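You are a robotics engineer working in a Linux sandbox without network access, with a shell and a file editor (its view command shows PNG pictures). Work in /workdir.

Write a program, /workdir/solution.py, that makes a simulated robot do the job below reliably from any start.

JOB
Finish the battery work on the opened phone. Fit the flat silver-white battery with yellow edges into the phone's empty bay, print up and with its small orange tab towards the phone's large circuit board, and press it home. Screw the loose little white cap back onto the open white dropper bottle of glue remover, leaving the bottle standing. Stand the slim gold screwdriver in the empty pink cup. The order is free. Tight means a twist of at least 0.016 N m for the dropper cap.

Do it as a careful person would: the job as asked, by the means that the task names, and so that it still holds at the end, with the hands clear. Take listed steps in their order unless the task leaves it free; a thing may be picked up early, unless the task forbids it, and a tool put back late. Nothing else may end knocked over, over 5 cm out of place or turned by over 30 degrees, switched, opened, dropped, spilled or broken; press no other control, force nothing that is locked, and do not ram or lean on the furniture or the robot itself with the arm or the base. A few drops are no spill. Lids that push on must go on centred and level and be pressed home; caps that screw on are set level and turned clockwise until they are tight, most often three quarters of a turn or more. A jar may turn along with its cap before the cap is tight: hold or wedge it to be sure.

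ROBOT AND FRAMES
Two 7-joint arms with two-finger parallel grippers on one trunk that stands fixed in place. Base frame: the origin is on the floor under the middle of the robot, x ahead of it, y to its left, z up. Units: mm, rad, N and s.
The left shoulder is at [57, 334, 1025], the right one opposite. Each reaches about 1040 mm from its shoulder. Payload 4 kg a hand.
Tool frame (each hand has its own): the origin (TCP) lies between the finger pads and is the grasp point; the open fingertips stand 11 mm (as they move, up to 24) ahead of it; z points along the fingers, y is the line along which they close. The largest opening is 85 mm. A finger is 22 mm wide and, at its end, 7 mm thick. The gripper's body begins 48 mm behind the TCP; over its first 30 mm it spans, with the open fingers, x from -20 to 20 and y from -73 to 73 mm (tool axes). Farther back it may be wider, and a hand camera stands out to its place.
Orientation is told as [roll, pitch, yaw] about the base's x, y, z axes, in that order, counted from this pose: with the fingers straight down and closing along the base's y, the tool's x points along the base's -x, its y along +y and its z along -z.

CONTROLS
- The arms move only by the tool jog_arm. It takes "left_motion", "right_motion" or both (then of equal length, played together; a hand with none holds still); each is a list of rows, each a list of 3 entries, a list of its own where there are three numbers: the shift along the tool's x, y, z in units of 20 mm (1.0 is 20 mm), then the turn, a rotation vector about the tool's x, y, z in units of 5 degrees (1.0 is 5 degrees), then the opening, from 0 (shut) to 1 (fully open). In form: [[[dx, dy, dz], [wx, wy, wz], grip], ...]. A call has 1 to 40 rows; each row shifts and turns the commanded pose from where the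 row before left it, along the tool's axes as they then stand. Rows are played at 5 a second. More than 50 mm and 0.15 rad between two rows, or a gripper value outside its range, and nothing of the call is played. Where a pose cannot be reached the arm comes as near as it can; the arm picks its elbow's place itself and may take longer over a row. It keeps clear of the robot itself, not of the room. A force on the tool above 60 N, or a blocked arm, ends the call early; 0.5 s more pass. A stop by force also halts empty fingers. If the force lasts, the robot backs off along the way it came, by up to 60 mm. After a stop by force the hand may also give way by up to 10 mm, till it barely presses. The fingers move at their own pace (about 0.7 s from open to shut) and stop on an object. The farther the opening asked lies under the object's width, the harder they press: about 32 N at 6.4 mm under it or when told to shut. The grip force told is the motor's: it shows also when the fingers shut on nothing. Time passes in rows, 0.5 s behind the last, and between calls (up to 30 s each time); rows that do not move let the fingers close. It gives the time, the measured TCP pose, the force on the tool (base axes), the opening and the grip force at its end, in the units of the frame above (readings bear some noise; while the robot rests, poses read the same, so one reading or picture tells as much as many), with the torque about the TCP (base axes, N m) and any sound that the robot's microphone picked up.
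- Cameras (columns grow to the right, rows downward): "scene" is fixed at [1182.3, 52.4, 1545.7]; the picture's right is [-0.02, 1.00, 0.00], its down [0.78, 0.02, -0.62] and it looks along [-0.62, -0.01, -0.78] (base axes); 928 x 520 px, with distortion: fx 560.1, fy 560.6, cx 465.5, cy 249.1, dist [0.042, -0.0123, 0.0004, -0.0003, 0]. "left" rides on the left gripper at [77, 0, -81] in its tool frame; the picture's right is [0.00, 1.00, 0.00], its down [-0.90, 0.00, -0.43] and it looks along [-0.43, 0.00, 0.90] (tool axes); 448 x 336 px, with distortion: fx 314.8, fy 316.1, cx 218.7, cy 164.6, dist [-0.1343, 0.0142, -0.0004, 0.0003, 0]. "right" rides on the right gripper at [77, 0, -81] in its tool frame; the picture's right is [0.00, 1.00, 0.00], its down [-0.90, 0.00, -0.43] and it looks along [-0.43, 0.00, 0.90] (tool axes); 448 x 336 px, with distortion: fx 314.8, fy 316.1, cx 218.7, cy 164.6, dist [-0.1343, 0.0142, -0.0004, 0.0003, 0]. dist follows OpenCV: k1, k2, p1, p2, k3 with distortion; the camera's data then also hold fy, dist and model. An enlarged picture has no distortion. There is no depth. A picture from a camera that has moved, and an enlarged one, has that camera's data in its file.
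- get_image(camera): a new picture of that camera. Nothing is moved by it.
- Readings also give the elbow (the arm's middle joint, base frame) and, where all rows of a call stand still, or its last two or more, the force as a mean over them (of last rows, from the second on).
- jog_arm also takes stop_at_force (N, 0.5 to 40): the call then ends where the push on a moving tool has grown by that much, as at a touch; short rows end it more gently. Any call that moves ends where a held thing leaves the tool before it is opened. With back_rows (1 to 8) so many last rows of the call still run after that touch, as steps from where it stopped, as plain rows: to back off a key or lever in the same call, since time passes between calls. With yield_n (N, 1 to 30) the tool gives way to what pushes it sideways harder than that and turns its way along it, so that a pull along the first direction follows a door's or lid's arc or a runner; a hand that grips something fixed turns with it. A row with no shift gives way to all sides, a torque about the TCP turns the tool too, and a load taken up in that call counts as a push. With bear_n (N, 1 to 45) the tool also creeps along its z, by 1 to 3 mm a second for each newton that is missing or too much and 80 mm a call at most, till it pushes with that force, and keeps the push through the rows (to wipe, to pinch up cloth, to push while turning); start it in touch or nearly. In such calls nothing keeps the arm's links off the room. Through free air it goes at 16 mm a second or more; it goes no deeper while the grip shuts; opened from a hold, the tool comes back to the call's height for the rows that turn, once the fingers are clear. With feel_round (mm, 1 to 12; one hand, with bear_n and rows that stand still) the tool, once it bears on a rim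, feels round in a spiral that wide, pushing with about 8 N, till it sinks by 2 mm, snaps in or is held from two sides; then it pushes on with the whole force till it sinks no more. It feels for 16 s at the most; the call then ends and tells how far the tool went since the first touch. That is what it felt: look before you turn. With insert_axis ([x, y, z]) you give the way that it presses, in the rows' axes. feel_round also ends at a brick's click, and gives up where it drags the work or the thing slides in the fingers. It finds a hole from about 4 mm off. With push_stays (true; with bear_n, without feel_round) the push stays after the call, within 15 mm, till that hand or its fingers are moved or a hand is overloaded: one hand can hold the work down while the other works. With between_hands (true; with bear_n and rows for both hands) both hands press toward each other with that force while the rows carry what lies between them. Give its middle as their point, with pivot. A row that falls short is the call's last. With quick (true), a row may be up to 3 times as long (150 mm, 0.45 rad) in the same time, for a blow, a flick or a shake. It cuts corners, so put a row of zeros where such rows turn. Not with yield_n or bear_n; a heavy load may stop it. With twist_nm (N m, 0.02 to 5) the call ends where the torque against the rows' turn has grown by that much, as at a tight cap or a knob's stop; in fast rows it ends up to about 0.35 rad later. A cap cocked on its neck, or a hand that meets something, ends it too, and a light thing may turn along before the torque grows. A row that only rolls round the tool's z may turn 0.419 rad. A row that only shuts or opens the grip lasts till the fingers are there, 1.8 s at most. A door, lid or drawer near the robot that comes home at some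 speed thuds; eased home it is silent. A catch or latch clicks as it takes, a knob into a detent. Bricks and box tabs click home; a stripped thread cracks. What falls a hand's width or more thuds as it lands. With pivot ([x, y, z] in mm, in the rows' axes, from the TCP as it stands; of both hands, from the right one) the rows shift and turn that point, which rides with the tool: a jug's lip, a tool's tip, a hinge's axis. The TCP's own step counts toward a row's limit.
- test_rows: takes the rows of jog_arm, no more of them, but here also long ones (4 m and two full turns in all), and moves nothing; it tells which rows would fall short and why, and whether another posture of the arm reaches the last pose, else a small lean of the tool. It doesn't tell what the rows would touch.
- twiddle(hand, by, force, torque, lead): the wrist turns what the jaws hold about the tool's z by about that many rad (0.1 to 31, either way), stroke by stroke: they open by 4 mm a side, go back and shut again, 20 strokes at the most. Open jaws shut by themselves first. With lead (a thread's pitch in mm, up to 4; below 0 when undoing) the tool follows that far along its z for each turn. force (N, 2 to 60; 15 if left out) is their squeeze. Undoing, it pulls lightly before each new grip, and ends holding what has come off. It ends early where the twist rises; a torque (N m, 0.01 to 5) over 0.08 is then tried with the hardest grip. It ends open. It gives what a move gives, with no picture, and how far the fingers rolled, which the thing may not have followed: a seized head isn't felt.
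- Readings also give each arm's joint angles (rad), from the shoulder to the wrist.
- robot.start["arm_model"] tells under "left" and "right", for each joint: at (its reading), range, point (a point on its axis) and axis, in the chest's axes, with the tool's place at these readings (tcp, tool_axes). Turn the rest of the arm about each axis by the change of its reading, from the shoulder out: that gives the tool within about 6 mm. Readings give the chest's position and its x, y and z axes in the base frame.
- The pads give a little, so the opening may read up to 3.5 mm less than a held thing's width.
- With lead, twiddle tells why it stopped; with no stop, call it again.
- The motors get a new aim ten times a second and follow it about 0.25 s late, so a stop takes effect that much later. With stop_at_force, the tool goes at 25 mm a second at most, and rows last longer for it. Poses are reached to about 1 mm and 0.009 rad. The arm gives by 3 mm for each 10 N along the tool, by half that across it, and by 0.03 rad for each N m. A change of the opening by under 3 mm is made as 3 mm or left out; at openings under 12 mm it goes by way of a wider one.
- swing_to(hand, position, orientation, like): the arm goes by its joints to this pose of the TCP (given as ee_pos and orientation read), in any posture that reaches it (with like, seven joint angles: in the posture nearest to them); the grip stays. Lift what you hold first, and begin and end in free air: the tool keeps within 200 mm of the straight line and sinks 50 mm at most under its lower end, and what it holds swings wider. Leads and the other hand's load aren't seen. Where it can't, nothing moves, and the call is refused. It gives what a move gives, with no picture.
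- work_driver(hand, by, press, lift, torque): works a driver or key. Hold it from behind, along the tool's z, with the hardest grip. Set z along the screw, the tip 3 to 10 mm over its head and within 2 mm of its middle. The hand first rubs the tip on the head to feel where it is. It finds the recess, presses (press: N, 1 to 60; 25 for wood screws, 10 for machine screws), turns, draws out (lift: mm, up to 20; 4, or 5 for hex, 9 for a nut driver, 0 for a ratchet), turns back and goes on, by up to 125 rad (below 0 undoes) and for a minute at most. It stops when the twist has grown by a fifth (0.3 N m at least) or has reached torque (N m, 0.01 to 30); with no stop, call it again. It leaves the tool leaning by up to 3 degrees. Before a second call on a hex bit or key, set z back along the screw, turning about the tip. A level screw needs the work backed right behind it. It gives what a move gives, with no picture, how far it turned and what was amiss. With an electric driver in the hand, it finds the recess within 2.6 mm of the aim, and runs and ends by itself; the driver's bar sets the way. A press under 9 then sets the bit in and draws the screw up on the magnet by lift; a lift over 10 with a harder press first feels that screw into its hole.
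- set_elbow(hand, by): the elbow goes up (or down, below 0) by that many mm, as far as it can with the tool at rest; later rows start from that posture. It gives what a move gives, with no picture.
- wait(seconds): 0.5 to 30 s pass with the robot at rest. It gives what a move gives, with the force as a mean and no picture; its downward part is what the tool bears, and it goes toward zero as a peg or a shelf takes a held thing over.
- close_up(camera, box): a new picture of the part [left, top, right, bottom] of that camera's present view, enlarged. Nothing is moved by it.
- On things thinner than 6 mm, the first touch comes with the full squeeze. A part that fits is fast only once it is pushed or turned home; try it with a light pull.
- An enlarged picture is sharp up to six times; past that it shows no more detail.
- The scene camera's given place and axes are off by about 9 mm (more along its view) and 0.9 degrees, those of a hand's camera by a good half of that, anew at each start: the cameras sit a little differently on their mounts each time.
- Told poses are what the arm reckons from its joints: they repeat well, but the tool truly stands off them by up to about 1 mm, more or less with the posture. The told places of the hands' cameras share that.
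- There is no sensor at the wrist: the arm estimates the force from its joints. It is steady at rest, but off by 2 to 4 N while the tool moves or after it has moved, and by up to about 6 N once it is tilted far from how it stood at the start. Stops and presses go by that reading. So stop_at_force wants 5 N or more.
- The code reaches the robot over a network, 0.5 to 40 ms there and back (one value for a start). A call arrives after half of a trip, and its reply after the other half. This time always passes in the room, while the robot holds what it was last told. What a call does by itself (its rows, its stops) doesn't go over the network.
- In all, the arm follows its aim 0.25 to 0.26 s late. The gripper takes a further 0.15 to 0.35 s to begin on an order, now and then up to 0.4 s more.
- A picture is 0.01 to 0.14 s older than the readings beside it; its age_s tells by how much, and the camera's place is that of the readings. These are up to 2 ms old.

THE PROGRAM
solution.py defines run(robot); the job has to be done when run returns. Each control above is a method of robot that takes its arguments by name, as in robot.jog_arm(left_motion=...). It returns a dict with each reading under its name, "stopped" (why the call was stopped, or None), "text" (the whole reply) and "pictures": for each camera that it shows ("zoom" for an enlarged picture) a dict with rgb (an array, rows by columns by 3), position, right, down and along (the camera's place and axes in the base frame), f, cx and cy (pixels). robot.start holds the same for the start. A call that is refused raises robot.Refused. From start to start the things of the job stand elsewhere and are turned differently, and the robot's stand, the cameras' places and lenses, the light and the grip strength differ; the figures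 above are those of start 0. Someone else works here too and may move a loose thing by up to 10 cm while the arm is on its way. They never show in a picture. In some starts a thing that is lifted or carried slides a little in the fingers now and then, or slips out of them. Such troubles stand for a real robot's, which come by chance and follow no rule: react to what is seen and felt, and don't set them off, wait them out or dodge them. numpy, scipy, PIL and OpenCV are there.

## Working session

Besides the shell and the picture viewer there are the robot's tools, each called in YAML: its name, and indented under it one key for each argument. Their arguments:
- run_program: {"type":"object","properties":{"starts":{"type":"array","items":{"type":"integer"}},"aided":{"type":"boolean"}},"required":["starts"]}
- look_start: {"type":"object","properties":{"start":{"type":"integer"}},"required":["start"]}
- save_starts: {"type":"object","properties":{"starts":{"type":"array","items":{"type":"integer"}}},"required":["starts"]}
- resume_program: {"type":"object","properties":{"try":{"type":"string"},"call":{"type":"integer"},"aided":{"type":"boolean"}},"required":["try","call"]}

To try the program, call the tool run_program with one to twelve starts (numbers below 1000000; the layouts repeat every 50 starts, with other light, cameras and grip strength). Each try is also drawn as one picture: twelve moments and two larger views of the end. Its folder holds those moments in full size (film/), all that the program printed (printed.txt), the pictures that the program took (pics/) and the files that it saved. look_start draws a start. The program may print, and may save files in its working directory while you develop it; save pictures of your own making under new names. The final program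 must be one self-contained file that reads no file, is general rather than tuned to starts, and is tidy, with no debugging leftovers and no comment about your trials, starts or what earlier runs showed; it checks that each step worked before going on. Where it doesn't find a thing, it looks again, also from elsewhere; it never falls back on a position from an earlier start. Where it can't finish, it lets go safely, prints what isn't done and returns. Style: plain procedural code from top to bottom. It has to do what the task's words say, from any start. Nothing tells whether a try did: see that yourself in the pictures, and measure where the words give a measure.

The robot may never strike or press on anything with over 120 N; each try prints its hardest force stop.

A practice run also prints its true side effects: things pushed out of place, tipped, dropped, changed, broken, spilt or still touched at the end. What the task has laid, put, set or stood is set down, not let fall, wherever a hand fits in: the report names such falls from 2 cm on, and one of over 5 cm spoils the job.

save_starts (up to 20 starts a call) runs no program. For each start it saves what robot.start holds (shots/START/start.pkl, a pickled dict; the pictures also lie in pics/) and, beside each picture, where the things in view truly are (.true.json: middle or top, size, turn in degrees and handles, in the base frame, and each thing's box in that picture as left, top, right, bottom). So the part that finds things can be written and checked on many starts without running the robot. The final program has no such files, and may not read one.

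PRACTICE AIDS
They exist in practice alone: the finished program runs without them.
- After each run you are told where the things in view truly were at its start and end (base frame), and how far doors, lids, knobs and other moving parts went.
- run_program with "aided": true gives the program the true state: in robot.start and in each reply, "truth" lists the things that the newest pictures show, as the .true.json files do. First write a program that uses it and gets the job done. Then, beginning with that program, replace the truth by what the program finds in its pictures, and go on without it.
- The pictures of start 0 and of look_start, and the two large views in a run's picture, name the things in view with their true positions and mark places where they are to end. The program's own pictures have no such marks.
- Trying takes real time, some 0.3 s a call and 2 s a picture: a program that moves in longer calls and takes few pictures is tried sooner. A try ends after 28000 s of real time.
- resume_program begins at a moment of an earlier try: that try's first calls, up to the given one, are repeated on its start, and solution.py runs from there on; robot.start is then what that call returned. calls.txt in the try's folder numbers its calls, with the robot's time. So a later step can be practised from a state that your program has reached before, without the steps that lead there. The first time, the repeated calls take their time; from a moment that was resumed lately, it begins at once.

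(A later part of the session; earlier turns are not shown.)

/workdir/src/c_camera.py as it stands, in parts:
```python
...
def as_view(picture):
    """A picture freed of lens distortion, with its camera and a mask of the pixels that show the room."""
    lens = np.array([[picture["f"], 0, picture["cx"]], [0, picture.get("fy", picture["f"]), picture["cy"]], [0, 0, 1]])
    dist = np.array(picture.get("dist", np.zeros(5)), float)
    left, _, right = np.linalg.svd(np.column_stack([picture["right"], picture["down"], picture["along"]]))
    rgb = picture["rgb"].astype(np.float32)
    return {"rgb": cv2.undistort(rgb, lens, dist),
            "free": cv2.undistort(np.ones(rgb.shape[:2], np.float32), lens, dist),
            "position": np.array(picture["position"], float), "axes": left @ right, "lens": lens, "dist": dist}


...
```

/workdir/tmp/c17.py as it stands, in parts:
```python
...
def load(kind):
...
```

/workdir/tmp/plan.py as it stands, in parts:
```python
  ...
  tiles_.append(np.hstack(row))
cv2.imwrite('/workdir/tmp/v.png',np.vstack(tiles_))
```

run_program:
  starts: [78,80,81,83,85,86,88,89]
  aided: false

```text
start 78: the program ran to its end; ended at 466 s after 286 calls; force stops 0; side effects: none; picture: runs/056_start78/film.png
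truly, at the start (base frame, mm): opened phone middle [851.0, -37.0, 772.0], turned -99.0 degrees; glue remover bottle middle [842.0, 198.0, 779.0], turned 46.0 degrees; precision screwdriver middle [775.0, -153.0, 767.0], turned 0.0 degrees; cup top [867.0, -142.0, 767.0], turned -5.0 degrees; warm preset key middle [770.0, -324.0, 868.0], slid to -0.0 (shut 0.0, open 2.0); temperature up key middle [783.0, -295.0, 868.0], slid to -0.0 (shut 0.0, open 2.0); temperature down key middle [793.0, -273.0, 868.0], slid to -0.0 (shut 0.0, open 2.0); station power switch middle [768.0, -323.0, 829.0], turned to 12.0 degrees (shut -12.0, open 12.0); hot air handpiece middle [780.0, -389.0, 854.0], turned -108.0 degrees; air flow dial middle [783.0, -282.0, 834.0], turned to 120.0 degrees (shut 0.0, open 240.0); near clamp screw middle [786.0, 293.0, 772.0], turned to -0.0 degrees (shut -3240.0, open 3240.0); dropper cap middle [790.0, 200.0, 770.0], turned -90.0 degrees; hot air station middle [838.0, -351.0, 843.0], turned -114.0 degrees; earthing lead middle [744.0, -350.0, 701.0]; glue wad middle [831.0, -194.0, 763.0], turned -91.0 degrees
truly, at the end (base frame, mm): opened phone middle [851.0, -37.0, 772.0], turned -99.0 degrees; glue remover bottle middle [841.0, 198.0, 779.0], turned -105.0 degrees; precision screwdriver middle [877.0, -140.0, 813.0], turned 117.0 degrees; cup top [867.0, -142.0, 767.0], turned -5.0 degrees; warm preset key middle [770.0, -324.0, 868.0], slid to -0.0 (shut 0.0, open 2.0); hot air handpiece middle [780.0, -389.0, 854.0], turned -108.0 degrees; near clamp screw middle [786.0, 293.0, 772.0], turned to -0.0 degrees (shut -3240.0, open 3240.0); dropper cap middle [841.0, 198.0, 809.0], turned 145.0 degrees; temperature up key middle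 [783.0, -295.0, 868.0], slid to -0.0 (shut 0.0, open 2.0); station power switch middle [768.0, -323.0, 829.0], turned to 12.0 degrees (shut -12.0, open 12.0); near holder jaw middle [834.0, 299.0, 776.0], slid to 0.0 (shut -18.0, open 18.0); air flow dial middle [783.0, -282.0, 834.0], turned to 120.0 degrees (shut 0.0, open 240.0); charging port board middle [782.0, -26.0, 768.0], turned -99.0 degrees; hot air station middle [838.0, -351.0, 843.0], turned -114.0 degrees; board holder middle [868.0, 315.0, 770.0], turned -83.0 degrees; ribbon cable middle [775.0, 440.0, 761.0], turned 0.0 degrees
truly, parts that move: warm preset key slides from 0 (shut) to 2 (open) mm: -0 at the start, -0 to -0 on the way, -0 at the end; temperature up key slides from 0 (shut) to 2 (open) mm: -0 at the start, -0 to -0 on the way, -0 at the end; temperature down key slides from 0 (shut) to 2 (open) mm: -0 at the start, -0 to -0 on the way, -0 at the end; station power switch turns from -12 (shut) to 12 (open) degrees: 12 at the start, 12 to 12 on the way, 12 at the end; air flow dial turns from 0 (shut) to 240 (open) degrees: 120 at the start, 120 to 120 on the way, 120 at the end; near clamp screw turns from -3240 (shut) to 3240 (open) degrees: -0 at the start, -0 to -0 on the way, -0 at the end; near holder jaw slides from -18 (shut) to 18 (open) mm: 0 at the start, 0 to 0 on the way, 0 at the end; far holder jaw slides from -18 (shut) to 18 (open) mm: 0 at the start, 0 to 0 on the way, 0 at the end

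start 80: the program ran to its end; ended at 453 s after 286 calls; force stops 0; side effects: none; picture: runs/056_start80/film.png
truly, at the start (base frame, mm): opened phone middle [851.0, -37.0, 772.0], turned -99.0 degrees; glue remover bottle middle [858.0, 188.0, 779.0], turned -127.0 degrees; precision screwdriver middle [775.0, -153.0, 767.0], turned 0.0 degrees; cup top [825.0, -160.0, 767.0], turned -90.0 degrees; warm preset key middle [770.0, -324.0, 868.0], slid to -0.0 (shut 0.0, open 2.0); temperature up key middle [783.0, -295.0, 868.0], slid to -0.0 (shut 0.0, open 2.0); temperature down key middle [793.0, -273.0, 868.0], slid to -0.0 (shut 0.0, open 2.0); station power switch middle [768.0, -323.0, 829.0], turned to 12.0 degrees (shut -12.0, open 12.0); air flow dial middle [783.0, -282.0, 834.0], turned to 120.0 degrees (shut 0.0, open 240.0); hot air handpiece middle [780.0, -389.0, 854.0], turned -108.0 degrees; dropper cap middle [790.0, 200.0, 770.0], turned -90.0 degrees; near clamp screw middle [786.0, 293.0, 772.0], turned to -0.0 degrees (shut -3240.0, open 3240.0); tape scrap middle [819.0, 177.0, 760.0], turned -90.0 degrees; near holder jaw middle [834.0, 299.0, 776.0], slid to 0.0 (shut -18.0, open 18.0); phone battery middle [817.0, 85.0, 765.0], turned -90.0 degrees; pen cup middle [825.0, -160.0, 793.0], turned -90.0 degrees
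truly, at the end (base frame, mm): opened phone middle [849.0, -37.0, 772.0], turned -99.0 degrees; glue remover bottle middle [858.0, 188.0, 779.0], turned 81.0 degrees; precision screwdriver middle [835.0, -158.0, 813.0], turned 117.0 degrees; cup top [825.0, -160.0, 767.0], turned -90.0 degrees; warm preset key middle [770.0, -324.0, 868.0], slid to -0.0 (shut 0.0, open 2.0); hot air handpiece middle [780.0, -389.0, 854.0], turned -108.0 degrees; near clamp screw middle [786.0, 293.0, 772.0], turned to -0.0 degrees (shut -3240.0, open 3240.0); temperature up key middle [783.0, -295.0, 868.0], slid to -0.0 (shut 0.0, open 2.0); station power switch middle [768.0, -323.0, 829.0], turned to 12.0 degrees (shut -12.0, open 12.0); dropper cap middle [858.0, 188.0, 809.0], turned 144.0 degrees; tape scrap middle [819.0, 177.0, 760.0], turned -90.0 degrees; near holder jaw middle [834.0, 299.0, 776.0], slid to 0.0 (shut -18.0, open 18.0); air flow dial middle [783.0, -282.0, 834.0], turned to 120.0 degrees (shut 0.0, open 240.0); charging port board middle [781.0, -26.0, 768.0], turned -99.0 degrees; hot air station middle [838.0, -351.0, 843.0], turned -114.0 degrees; board holder middle [868.0, 315.0, 770.0], turned -83.0 degrees
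truly, parts that move: warm preset key slides from 0 (shut) to 2 (open) mm: -0 at the start, -0 to -0 on the way, -0 at the end; temperature up key slides from 0 (shut) to 2 (open) mm: -0 at the start, -0 to -0 on the way, -0 at the end; temperature down key slides from 0 (shut) to 2 (open) mm: -0 at the start, -0 to -0 on the way, -0 at the end; station power switch turns from -12 (shut) to 12 (open) degrees: 12 at the start, 12 to 12 on the way, 12 at the end; air flow dial turns from 0 (shut) to 240 (open) degrees: 120 at the start, 120 to 120 on the way, 120 at the end; near clamp screw turns from -3240 (shut) to 3240 (open) degrees: -0 at the start, -0 to -0 on the way, -0 at the end; near holder jaw slides from -18 (shut) to 18 (open) mm: 0 at the start, 0 to 0 on the way, 0 at the end; far holder jaw slides from -18 (shut) to 18 (open) mm: 0 at the start, 0 to 0 on the way, 0 at the end

start 81: the program ran to its end; ended at 470 s after 289 calls; force stops 0; side effects: none; picture: runs/056_start81/film.png
truly, at the start (base frame, mm): opened phone middle [851.0, -87.0, 772.0], turned -99.0 degrees; glue remover bottle middle [862.0, 132.0, 779.0], turned -125.0 degrees; precision screwdriver middle [775.0, -203.0, 767.0], turned 0.0 degrees; cup top [833.0, -201.0, 767.0], turned 88.0 degrees; temperature down key middle [793.0, -323.0, 868.0], slid to -0.0 (shut 0.0, open 2.0); temperature up key middle [783.0, -344.0, 868.0], slid to -0.0 (shut 0.0, open 2.0); warm preset key middle [770.0, -374.0, 868.0], slid to -0.0 (shut 0.0, open 2.0); near clamp screw middle [786.0, 243.0, 772.0], turned to -0.0 degrees (shut -3240.0, open 3240.0); air flow dial middle [784.0, -332.0, 834.0], turned to 120.0 degrees (shut 0.0, open 240.0); station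 power switch middle [768.0, -373.0, 829.0], turned to 12.0 degrees (shut -12.0, open 12.0); dropper cap middle [790.0, 150.0, 770.0], turned -90.0 degrees; ribbon cable middle [775.0, 390.0, 761.0], turned 0.0 degrees; hot air handpiece middle [780.0, -438.0, 854.0], turned -108.0 degrees; near holder jaw middle [834.0, 250.0, 776.0], slid to 0.0 (shut -18.0, open 18.0); charging port board middle [782.0, -76.0, 768.0], turned -99.0 degrees; tape scrap middle [819.0, 127.0, 760.0], turned -90.0 degrees
truly, at the end (base frame, mm): opened phone middle [850.0, -85.0, 772.0], turned -98.0 degrees; glue remover bottle middle [862.0, 133.0, 779.0], turned 49.0 degrees; precision screwdriver middle [844.0, -198.0, 813.0], turned 120.0 degrees; cup top [833.0, -201.0, 767.0], turned 88.0 degrees; warm preset key middle [770.0, -374.0, 868.0], slid to -0.0 (shut 0.0, open 2.0); hot air handpiece middle [780.0, -438.0, 854.0], turned -108.0 degrees; near clamp screw middle [786.0, 243.0, 772.0], turned to -0.0 degrees (shut -3240.0, open 3240.0); temperature up key middle [783.0, -344.0, 868.0], slid to -0.0 (shut 0.0, open 2.0); temperature down key middle [793.0, -323.0, 868.0], slid to -0.0 (shut 0.0, open 2.0); station power switch middle [768.0, -373.0, 829.0], turned to 12.0 degrees (shut -12.0, open 12.0); air flow dial middle [784.0, -332.0, 834.0], turned to 120.0 degrees (shut 0.0, open 240.0); near holder jaw middle [834.0, 250.0, 776.0], slid to 0.0 (shut -18.0, open 18.0); tape scrap middle [819.0, 127.0, 760.0], turned -90.0 degrees; dropper cap middle [862.0, 133.0, 809.0], turned 110.0 degrees; board holder middle [867.0, 265.0, 770.0], turned -83.0 degrees; hot air station middle [838.0, -401.0, 843.0], turned -114.0 degrees
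truly, parts that move: temperature down key slides from 0 (shut) to 2 (open) mm: -0 at the start, -0 to -0 on the way, -0 at the end; temperature up key slides from 0 (shut) to 2 (open) mm: -0 at the start, -0 to -0 on the way, -0 at the end; warm preset key slides from 0 (shut) to 2 (open) mm: -0 at the start, -0 to -0 on the way, -0 at the end; near clamp screw turns from -3240 (shut) to 3240 (open) degrees: -0 at the start, -0 to -0 on the way, -0 at the end; air flow dial turns from 0 (shut) to 240 (open) degrees: 120 at the start, 120 to 120 on the way, 120 at the end; station power switch turns from -12 (shut) to 12 (open) degrees: 12 at the start, 12 to 12 on the way, 12 at the end; near holder jaw slides from -18 (shut) to 18 (open) mm: 0 at the start, 0 to 0 on the way, 0 at the end; far holder jaw slides from -18 (shut) to 18 (open) mm: 0 at the start, 0 to 0 on the way, 0 at the end

start 83: the program ran to its end; ended at 527 s after 333 calls; force stops 0; side effects: none; picture: runs/056_start83/film.png
truly, at the start (base frame, mm): opened phone middle [851.0, -37.0, 772.0], turned -99.0 degrees; glue remover bottle middle [842.0, 208.0, 779.0], turned -52.0 degrees; precision screwdriver middle [775.0, -153.0, 767.0], turned 0.0 degrees; cup top [845.0, -148.0, 767.0], turned 52.0 degrees; warm preset key middle [770.0, -324.0, 868.0], slid to -0.0 (shut 0.0, open 2.0); temperature up key middle [783.0, -295.0, 868.0], slid to -0.0 (shut 0.0, open 2.0); temperature down key middle [793.0, -273.0, 868.0], slid to -0.0 (shut 0.0, open 2.0); air flow dial middle [783.0, -282.0, 834.0], turned to 120.0 degrees (shut 0.0, open 240.0); station power switch middle [768.0, -323.0, 829.0], turned to 12.0 degrees (shut -12.0, open 12.0); dropper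 cap middle [790.0, 200.0, 770.0], turned -90.0 degrees; near clamp screw middle [786.0, 293.0, 772.0], turned to -0.0 degrees (shut -3240.0, open 3240.0); hot air handpiece middle [780.0, -389.0, 854.0], turned -108.0 degrees; phone battery middle [817.0, 85.0, 765.0], turned -90.0 degrees; near holder jaw middle [834.0, 299.0, 776.0], slid to 0.0 (shut -18.0, open 18.0); charging port board middle [782.0, -26.0, 768.0], turned -99.0 degrees; pen cup middle [845.0, -148.0, 793.0], turned 52.0 degrees
truly, at the end (base frame, mm): opened phone middle [849.0, -37.0, 772.0], turned -97.0 degrees; glue remover bottle middle [842.0, 206.0, 779.0], turned 157.0 degrees; precision screwdriver middle [855.0, -145.0, 813.0], turned 124.0 degrees; cup top [845.0, -148.0, 767.0], turned 52.0 degrees; warm preset key middle [770.0, -324.0, 868.0], slid to -0.0 (shut 0.0, open 2.0); hot air handpiece middle [780.0, -389.0, 854.0], turned -108.0 degrees; near clamp screw middle [786.0, 293.0, 772.0], turned to -0.0 degrees (shut -3240.0, open 3240.0); dropper cap middle [842.0, 206.0, 809.0], turned 146.0 degrees; temperature up key middle [783.0, -295.0, 868.0], slid to -0.0 (shut 0.0, open 2.0); station power switch middle [768.0, -323.0, 829.0], turned to 12.0 degrees (shut -12.0, open 12.0); tape scrap middle [819.0, 177.0, 760.0], turned -90.0 degrees; near holder jaw middle [834.0, 299.0, 776.0], slid to 0.0 (shut -18.0, open 18.0); air flow dial middle [783.0, -282.0, 834.0], turned to 120.0 degrees (shut 0.0, open 240.0); charging port board middle [780.0, -28.0, 768.0], turned -97.0 degrees; hot air station middle [838.0, -351.0, 843.0], turned -114.0 degrees; board holder middle [868.0, 315.0, 770.0], turned -83.0 degrees
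truly, parts that move: warm preset key slides from 0 (shut) to 2 (open) mm: -0 at the start, -0 to -0 on the way, -0 at the end; temperature up key slides from 0 (shut) to 2 (open) mm: -0 at the start, -0 to -0 on the way, -0 at the end; temperature down key slides from 0 (shut) to 2 (open) mm: -0 at the start, -0 to -0 on the way, -0 at the end; air flow dial turns from 0 (shut) to 240 (open) degrees: 120 at the start, 120 to 120 on the way, 120 at the end; station power switch turns from -12 (shut) to 12 (open) degrees: 12 at the start, 12 to 12 on the way, 12 at the end; near clamp screw turns from -3240 (shut) to 3240 (open) degrees: -0 at the start, -0 to -0 on the way, -0 at the end; near holder jaw slides from -18 (shut) to 18 (open) mm: 0 at the start, 0 to 0 on the way, 0 at the end; far holder jaw slides from -18 (shut) to 18 (open) mm: 0 at the start, 0 to 0 on the way, 0 at the end

start 85: the program ran to its end; ended at 492 s after 308 calls; force stops 0; side effects: none; picture: runs/056_start85/film.png
truly, at the start (base frame, mm): opened phone middle [851.0, -87.0, 772.0], turned -99.0 degrees; glue remover bottle middle [762.0, 204.0, 779.0], turned 120.0 degrees; precision screwdriver middle [775.0, -203.0, 767.0], turned 0.0 degrees; cup top [852.0, -207.0, 767.0], turned 10.0 degrees; warm preset key middle [770.0, -374.0, 868.0], slid to -0.0 (shut 0.0, open 2.0); temperature up key middle [783.0, -345.0, 868.0], slid to -0.0 (shut 0.0, open 2.0); temperature down key middle [793.0, -323.0, 868.0], slid to -0.0 (shut 0.0, open 2.0); station power switch middle [768.0, -373.0, 829.0], turned to 12.0 degrees (shut -12.0, open 12.0); air flow dial middle [783.0, -332.0, 834.0], turned to 120.0 degrees (shut 0.0, open 240.0); hot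 air handpiece middle [780.0, -439.0, 854.0], turned -108.0 degrees
truly, at the end (base frame, mm): opened phone middle [850.0, -83.0, 772.0], turned -97.0 degrees; glue remover bottle middle [762.0, 203.0, 779.0], turned -69.0 degrees; precision screwdriver middle [863.0, -206.0, 813.0], turned 110.0 degrees; cup top [852.0, -207.0, 767.0], turned 10.0 degrees; dropper cap middle [762.0, 203.0, 809.0], turned 80.0 degrees; warm preset key middle [770.0, -374.0, 868.0], slid to -0.0 (shut 0.0, open 2.0); near clamp screw middle [786.0, 243.0, 772.0], turned to -0.0 degrees (shut -3240.0, open 3240.0); hot air handpiece middle [780.0, -439.0, 854.0], turned -108.0 degrees; temperature up key middle [783.0, -345.0, 868.0], slid to -0.0 (shut 0.0, open 2.0); temperature down key middle [793.0, -323.0, 868.0], slid to -0.0 (shut 0.0, open 2.0); station power switch middle [768.0, -373.0, 829.0], turned to 12.0 degrees (shut -12.0, open 12.0); air flow dial middle [783.0, -332.0, 834.0], turned to 120.0 degrees (shut 0.0, open 240.0); near holder jaw middle [834.0, 249.0, 776.0], slid to 0.0 (shut -18.0, open 18.0); tape scrap middle [819.0, 127.0, 760.0], turned -90.0 degrees; ribbon cable middle [775.0, 390.0, 761.0], turned 0.0 degrees; board holder middle [868.0, 265.0, 770.0], turned -83.0 degrees
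truly, parts that move: warm preset key slides from 0 (shut) to 2 (open) mm: -0 at the start, -0 to -0 on the way, -0 at the end; temperature up key slides from 0 (shut) to 2 (open) mm: -0 at the start, -0 to -0 on the way, -0 at the end; temperature down key slides from 0 (shut) to 2 (open) mm: -0 at the start, -0 to -0 on the way, -0 at the end; station power switch turns from -12 (shut) to 12 (open) degrees: 12 at the start, 12 to 12 on the way, 12 at the end; air flow dial turns from 0 (shut) to 240 (open) degrees: 120 at the start, 120 to 120 on the way, 120 at the end; near clamp screw turns from -3240 (shut) to 3240 (open) degrees: -0 at the start, -0 to -0 on the way, -0 at the end; near holder jaw slides from -18 (shut) to 18 (open) mm: 0 at the start, 0 to 0 on the way, 0 at the end; far holder jaw slides from -18 (shut) to 18 (open) mm: 0 at the start, 0 to 0 on the way, 0 at the end

start 86: the program ran to its end; ended at 490 s after 295 calls; force stops 0; side effects: none; picture: runs/056_start86/film.png
truly, at the start (base frame, mm): opened phone middle [901.0, 13.0, 772.0], turned -99.0 degrees; glue remover bottle middle [844.0, 207.0, 779.0], turned 24.0 degrees; precision screwdriver middle [825.0, -103.0, 767.0], turned 0.0 degrees; cup top [898.0, -98.0, 767.0], turned -154.0 degrees; station power switch middle [818.0, -273.0, 829.0], turned to 12.0 degrees (shut -12.0, open 12.0); hot air handpiece middle [830.0, -339.0, 854.0], turned -108.0 degrees; earthing lead middle [794.0, -300.0, 701.0]; glue wad middle [881.0, -144.0, 763.0], turned -91.0 degrees; charging port board middle [832.0, 24.0, 768.0], turned -99.0 degrees; hot air station middle [888.0, -301.0, 843.0], turned -114.0 degrees; pen cup middle [898.0, -98.0, 793.0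], turned -154.0 degrees
truly, at the end (base frame, mm): opened phone middle [899.0, 14.0, 772.0], turned -98.0 degrees; glue remover bottle middle [843.0, 207.0, 779.0], turned -121.0 degrees; precision screwdriver middle [909.0, -97.0, 813.0], turned 122.0 degrees; cup top [898.0, -98.0, 767.0], turned -154.0 degrees; dropper cap middle [843.0, 207.0, 809.0], turned 147.0 degrees; hot air handpiece middle [830.0, -339.0, 854.0], turned -108.0 degrees; near clamp screw middle [836.0, 343.0, 772.0], turned to -0.0 degrees (shut -3240.0, open 3240.0); tape scrap middle [869.0, 227.0, 760.0], turned -90.0 degrees; charging port board middle [830.0, 24.0, 768.0], turned -98.0 degrees; near holder jaw middle [884.0, 349.0, 776.0], slid to 0.0 (shut -18.0, open 18.0); phone battery middle [892.0, 15.0, 773.0], turned -98.0 degrees; foam scrap middle [947.0, 198.0, 761.0], turned -90.0 degrees; repair mat middle [902.0, 26.0, 761.0], turned -88.0 degrees; hot air station middle [888.0, -301.0, 843.0], turned -114.0 degrees; board holder middle [918.0, 365.0, 770.0], turned -83.0 degrees; ribbon cable middle [825.0, 490.0, 761.0], turned 0.0 degrees
truly, parts that move: station power switch turns from -12 (shut) to 12 (open) degrees: 12 at the start, 12 to 12 on the way, 12 at the end; near clamp screw turns from -3240 (shut) to 3240 (open) degrees: -0 at the start, -0 to -0 on the way, -0 at the end; near holder jaw slides from -18 (shut) to 18 (open) mm: 0 at the start, 0 to 0 on the way, 0 at the end; warm preset key slides from 0 (shut) to 2 (open) mm: -0 at the start, -0 to -0 on the way, -0 at the end; temperature up key slides from 0 (shut) to 2 (open) mm: -0 at the start, -0 to -0 on the way, -0 at the end; temperature down key slides from 0 (shut) to 2 (open) mm: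 -0 at the start, -0 to -0 on the way, -0 at the end; air flow dial turns from 0 (shut) to 240 (open) degrees: 120 at the start, 120 to 120 on the way, 120 at the end; far holder jaw slides from -18 (shut) to 18 (open) mm: 0 at the start, 0 to 0 on the way, 0 at the end

start 88: the program ran to its end; ended at 467 s after 281 calls; force stops 0; side effects: none; picture: runs/056_start88/film.png
truly, at the start (base frame, mm): opened phone middle [801.0, -87.0, 772.0], turned -99.0 degrees; glue remover bottle middle [791.0, 146.0, 779.0], turned 11.0 degrees; precision screwdriver middle [725.0, -203.0, 767.0], turned 0.0 degrees; cup top [775.0, -210.0, 767.0], turned -90.0 degrees; warm preset key middle [720.0, -374.0, 868.0], slid to -0.0 (shut 0.0, open 2.0); temperature up key middle [733.0, -345.0, 868.0], slid to -0.0 (shut 0.0, open 2.0); temperature down key middle [743.0, -323.0, 868.0], slid to -0.0 (shut 0.0, open 2.0); air flow dial middle [733.0, -332.0, 834.0], turned to 120.0 degrees (shut 0.0, open 240.0); station power switch middle [718.0, -373.0, 829.0], turned to 12.0 degrees (shut -12.0, open 12.0); hot air handpiece middle [730.0, -439.0, 854.0], turned -108.0 degrees; pen cup middle [775.0, -210.0, 793.0], turned -90.0 degrees; hot air station middle [788.0, -401.0, 843.0], turned -114.0 degrees; glue wad middle [781.0, -244.0, 763.0], turned -91.0 degrees; charging port board middle [732.0, -76.0, 768.0], turned -99.0 degrees; dropper cap middle [740.0, 150.0, 770.0], turned -90.0 degrees; earthing lead middle [694.0, -400.0, 701.0]
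truly, at the end (base frame, mm): opened phone middle [800.0, -86.0, 772.0], turned -97.0 degrees; glue remover bottle middle [792.0, 146.0, 779.0], turned -174.0 degrees; precision screwdriver middle [786.0, -208.0, 813.0], turned 112.0 degrees; cup top [775.0, -210.0, 767.0], turned -90.0 degrees; warm preset key middle [720.0, -374.0, 868.0], slid to -0.0 (shut 0.0, open 2.0); temperature up key middle [733.0, -345.0, 868.0], slid to -0.0 (shut 0.0, open 2.0); hot air handpiece middle [730.0, -439.0, 854.0], turned -108.0 degrees; near clamp screw middle [736.0, 243.0, 772.0], turned to -0.0 degrees (shut -3240.0, open 3240.0); temperature down key middle [743.0, -323.0, 868.0], slid to -0.0 (shut 0.0, open 2.0); dropper cap middle [792.0, 146.0, 809.0], turned 111.0 degrees; station power switch middle [718.0, -373.0, 829.0], turned to 12.0 degrees (shut -12.0, open 12.0); air flow dial middle [733.0, -332.0, 834.0], turned to 120.0 degrees (shut 0.0, open 240.0); near holder jaw middle [784.0, 249.0, 776.0], slid to 0.0 (shut -18.0, open 18.0); tape scrap middle [769.0, 127.0, 760.0], turned -90.0 degrees; board holder middle [818.0, 265.0, 770.0], turned -83.0 degrees; hot air station middle [788.0, -401.0, 843.0], turned -114.0 degrees
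truly, parts that move: warm preset key slides from 0 (shut) to 2 (open) mm: -0 at the start, -0 to -0 on the way, -0 at the end; temperature up key slides from 0 (shut) to 2 (open) mm: -0 at the start, -0 to -0 on the way, -0 at the end; temperature down key slides from 0 (shut) to 2 (open) mm: -0 at the start, -0 to -0 on the way, -0 at the end; air flow dial turns from 0 (shut) to 240 (open) degrees: 120 at the start, 120 to 120 on the way, 120 at the end; station power switch turns from -12 (shut) to 12 (open) degrees: 12 at the start, 12 to 12 on the way, 12 at the end; near clamp screw turns from -3240 (shut) to 3240 (open) degrees: -0 at the start, -0 to -0 on the way, -0 at the end; near holder jaw slides from -18 (shut) to 18 (open) mm: 0 at the start, 0 to 0 on the way, 0 at the end; far holder jaw slides from -18 (shut) to 18 (open) mm: 0 at the start, 0 to 0 on the way, 0 at the end

start 89: the program ran to its end; ended at 576 s after 363 calls; force stops 0; side effects: none; picture: runs/056_start89/film.png
truly, at the start (base frame, mm): opened phone middle [901.0, -87.0, 772.0], turned -99.0 degrees; glue remover bottle middle [905.0, 121.0, 779.0], turned 118.0 degrees; precision screwdriver middle [825.0, -203.0, 767.0], turned 0.0 degrees; cup top [875.0, -210.0, 767.0], turned -90.0 degrees; hot air handpiece middle [830.0, -438.0, 854.0], turned -108.0 degrees; station power switch middle [818.0, -373.0, 829.0], turned to 12.0 degrees (shut -12.0, open 12.0); dropper cap middle [840.0, 150.0, 770.0], turned -90.0 degrees; near clamp screw middle [836.0, 243.0, 772.0], turned to -0.0 degrees (shut -3240.0, open 3240.0); earthing lead middle [794.0, -400.0, 701.0]; pen cup middle [875.0, -210.0, 793.0], turned -90.0 degrees; hot air station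 middle [888.0, -401.0, 843.0], turned -114.0 degrees; phone battery middle [867.0, 35.0, 765.0], turned -90.0 degrees; glue wad middle [881.0, -243.0, 763.0], turned -91.0 degrees
truly, at the end (base frame, mm): opened phone middle [899.0, -91.0, 772.0], turned -98.0 degrees; glue remover bottle middle [902.0, 121.0, 779.0], turned -50.0 degrees; precision screwdriver middle [886.0, -208.0, 813.0], turned 155.0 degrees; cup top [875.0, -210.0, 767.0], turned -90.0 degrees; warm preset key middle [820.0, -374.0, 868.0], slid to -0.0 (shut 0.0, open 2.0); near clamp screw middle [836.0, 243.0, 772.0], turned to -0.0 degrees (shut -3240.0, open 3240.0); hot air handpiece middle [830.0, -438.0, 854.0], turned -108.0 degrees; temperature up key middle [833.0, -344.0, 868.0], slid to -0.0 (shut 0.0, open 2.0); station power switch middle [818.0, -373.0, 829.0], turned to 12.0 degrees (shut -12.0, open 12.0); temperature down key middle [843.0, -323.0, 868.0], slid to -0.0 (shut 0.0, open 2.0); air flow dial middle [834.0, -332.0, 834.0], turned to 120.0 degrees (shut 0.0, open 240.0); near holder jaw middle [884.0, 250.0, 776.0], slid to 0.0 (shut -18.0, open 18.0); tape scrap middle [869.0, 127.0, 760.0], turned -90.0 degrees; dropper cap middle [902.0, 121.0, 809.0], turned 129.0 degrees; ribbon cable middle [825.0, 390.0, 761.0], turned 0.0 degrees; board holder middle [917.0, 265.0, 770.0], turned -83.0 degrees
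truly, parts that move: station power switch turns from -12 (shut) to 12 (open) degrees: 12 at the start, 12 to 12 on the way, 12 at the end; near clamp screw turns from -3240 (shut) to 3240 (open) degrees: -0 at the start, -0 to -0 on the way, -0 at the end; near holder jaw slides from -18 (shut) to 18 (open) mm: 0 at the start, 0 to 0 on the way, 0 at the end; far holder jaw slides from -18 (shut) to 18 (open) mm: 0 at the start, 0 to 0 on the way, 0 at the end; temperature down key slides from 0 (shut) to 2 (open) mm: -0 at the start, -0 to -0 on the way, -0 at the end; air flow dial turns from 0 (shut) to 240 (open) degrees: 120 at the start, 120 to 120 on the way, 120 at the end; temperature up key slides from 0 (shut) to 2 (open) mm: -0 at the start, -0 to -0 on the way, -0 at the end; far clamp screw turns from -3240 (shut) to 3240 (open) degrees: 0 at the start, 0 to 0 on the way, 0 at the end
```

```bash
cd /workdir && for d in runs/056_*; do echo "== $d: $(cat $d/printed.txt | head -5)"; done; ls runs/056_start89 runs/056_start89/film; ls runs/056_start89/pics | head -8; ls runs/056_start89/pics | wc -l; head -12 runs/056_start89/calls.txt | cut -c1-200; grep -c . runs/056_start89/calls.txt; grep -i -E "snap|left the tool|stopped" runs/056_start89/calls.txt | cut -c1-200 | head
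```

```text
== runs/056_start78: 
== runs/056_start80: 
== runs/056_start81: 
== runs/056_start83: 
== runs/056_start85: 
== runs/056_start86: 
== runs/056_start88: 
== runs/056_start89: 
runs/056_start89:
calls.txt
film
film.png
pics
printed.txt
solution.py

runs/056_start89/film:
00_0s.png
01_26s.png
02_60s.png
03_85s.png
04_110s.png
05_141s.png
06_188s.png
07_234s.png
08_291s.png
09_362s.png
10_477s.png
11_576s.png
000_left.json
000_left.png
000_right.json
000_right.png
000_scene.json
000_scene.png
005_scene.json
005_scene.png
162
1 4.2 s swing_to
2 12.3 s swing_to
3 14.1 s jog_arm
4 14.1 s get_image
5 14.1 s get_image
6 17.3 s jog_arm
7 17.3 s get_image
8 19.2 s jog_arm
9 19.3 s get_image
10 22.2 s jog_arm
11 22.2 s get_image
12 24.0 s jog_arm
363
```

```bash
cd /workdir && ls runs/056_start89/pics | tail -4; cat runs/056_start89/pics/$(ls runs/056_start89/pics | tail -2 | head -1) | tr -d ' \n' | cut -c1-500; echo; cat > tmp/sheet.py <<'E'
import sys,glob,json,os,numpy as np,cv2
rows=[]
for d in sorted(glob.glob('/workdir/runs/%s_*'%sys.argv[1]),key=lambda d:int(d.split('start')[-1])):
    P=[]
    for f in sorted(glob.glob(d+'/pics/*zoom*.json')):
        j=json.load(open(f)); j=j.get('camera',j) if isinstance(j.get('camera'),dict) else j
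        im=cv2.imread(f[:-5]+'.png'); h,w=im.shape[:2]
        r=np.array(j['along'])+np.array(j['right'])*(w/2-j['cx'])/j['f']+np.array(j['down'])*(h/2-j['cy'])/j['f']
        p=np.array(j['position']); P.append(((p+r*(785-p[2])/r[2])[1],im,os.path.basename(f)[:3]))
    y0=P[-1][0]
    b=max(i for i,x in enumerate(P) if x[0]>y0+230)
    a=max(i for i,x in enumerate(P[:b]) if x[0]<y0+170)
    col=[]
    for i in (a,b,len(P)-1):
        im=cv2.resize(P[i][1],(320,240),interpolation=cv2.INTER_AREA)
        cv2.putText(im,d.split('start')[-1]+' #'+P[i][2],(4,16),0,0.55,(0,0,255),2); col.append(im)
    rows.append(np.hstack(col))
if len(rows)%2: rows.append(rows[0]*0)
h=len(rows)//2
cv2.imwrite('/workdir/tmp/v.png',np.hstack([np.vstack(rows[:h]),np.vstack(rows[h:])]))
E
python tmp/sheet.py 056
```

```text
396_zoom.json
396_zoom.png
405_zoom.json
405_zoom.png
{"position":[795.4,-160.3,1061.8],"right":[-0.5523,-0.8336,0.0006],"down":[-0.7853,0.52,-0.3359],"along":[0.2797,-0.186,-0.9419],"f":624.6,"cx":225.5,"cy":167.4,"age_s":0.035}
```

View /workdir/tmp/v.png

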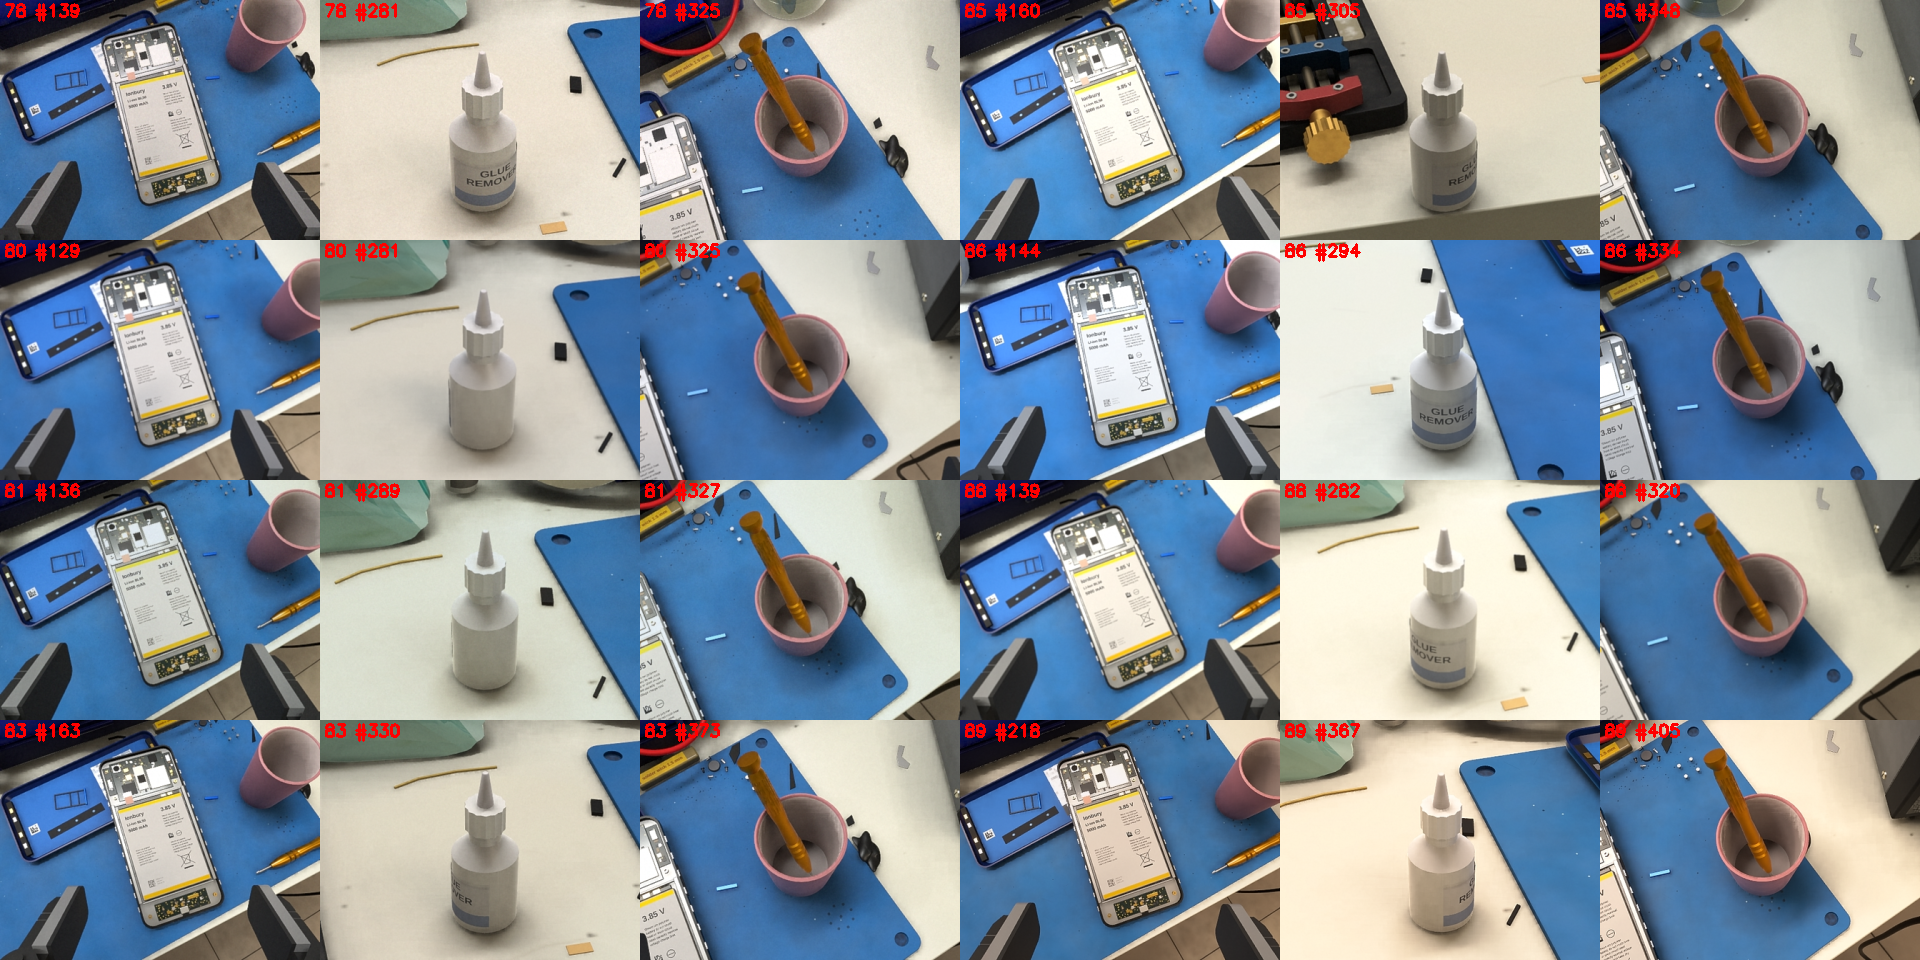

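```bash
cd /workdir && cmp solution.py runs/056_start89/solution.py && md5sum solution.py && cp solution.py tmp/solution_final_candidate.py && grep -n -i -E "truth|aided|open\(|pickle|debug|start[ _]?[0-9]|trial|\brun [0-9]|earlier run" solution.py; grep -n "print(" solution.py; tail -30 solution.py
```

```text
2633292a22f3487856702ae3ec71dada  solution.py
1399:def ways_into_open():
1475:               roomiest("right", ways_into_open(), DRIVER_OPENING, obstacles(), 3))
1504:        print("Nothing is done: the work mat was not found.")
1515:                print(undone)
1517:            print(undone, "The robot refused a move:", refusal)
            return True
    return False


# ---------------------------------------------------------------- the job

def run(robot):
    keep(robot.start)
    for hand in ("right", "left"):
        swing_home(robot, hand)
    if not (survey(robot, "scene") or survey(robot, "left")):
        print("Nothing is done: the work mat was not found.")
        return
    for names in (("phone", "cup"), ("bottle", "cap")):
        for name in names:
            locate(robot, name)
        go_home(robot, "left")
    for step, undone in ((fit_battery, "The battery is not home in the phone."),
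                         (close_bottle, "The cap is not tight on the bottle."),
                         (put_driver_away, "The screwdriver does not stand in the cup.")):
        try:
            if not step(robot):
                print(undone)
        except robot.Refused as refusal:
            print(undone, "The robot refused a move:", refusal)
            for hand in READY:
                set_down(robot, hand)
                back_off(robot, hand)
                go_home(robot, hand)
        go_home(robot, "left")
```

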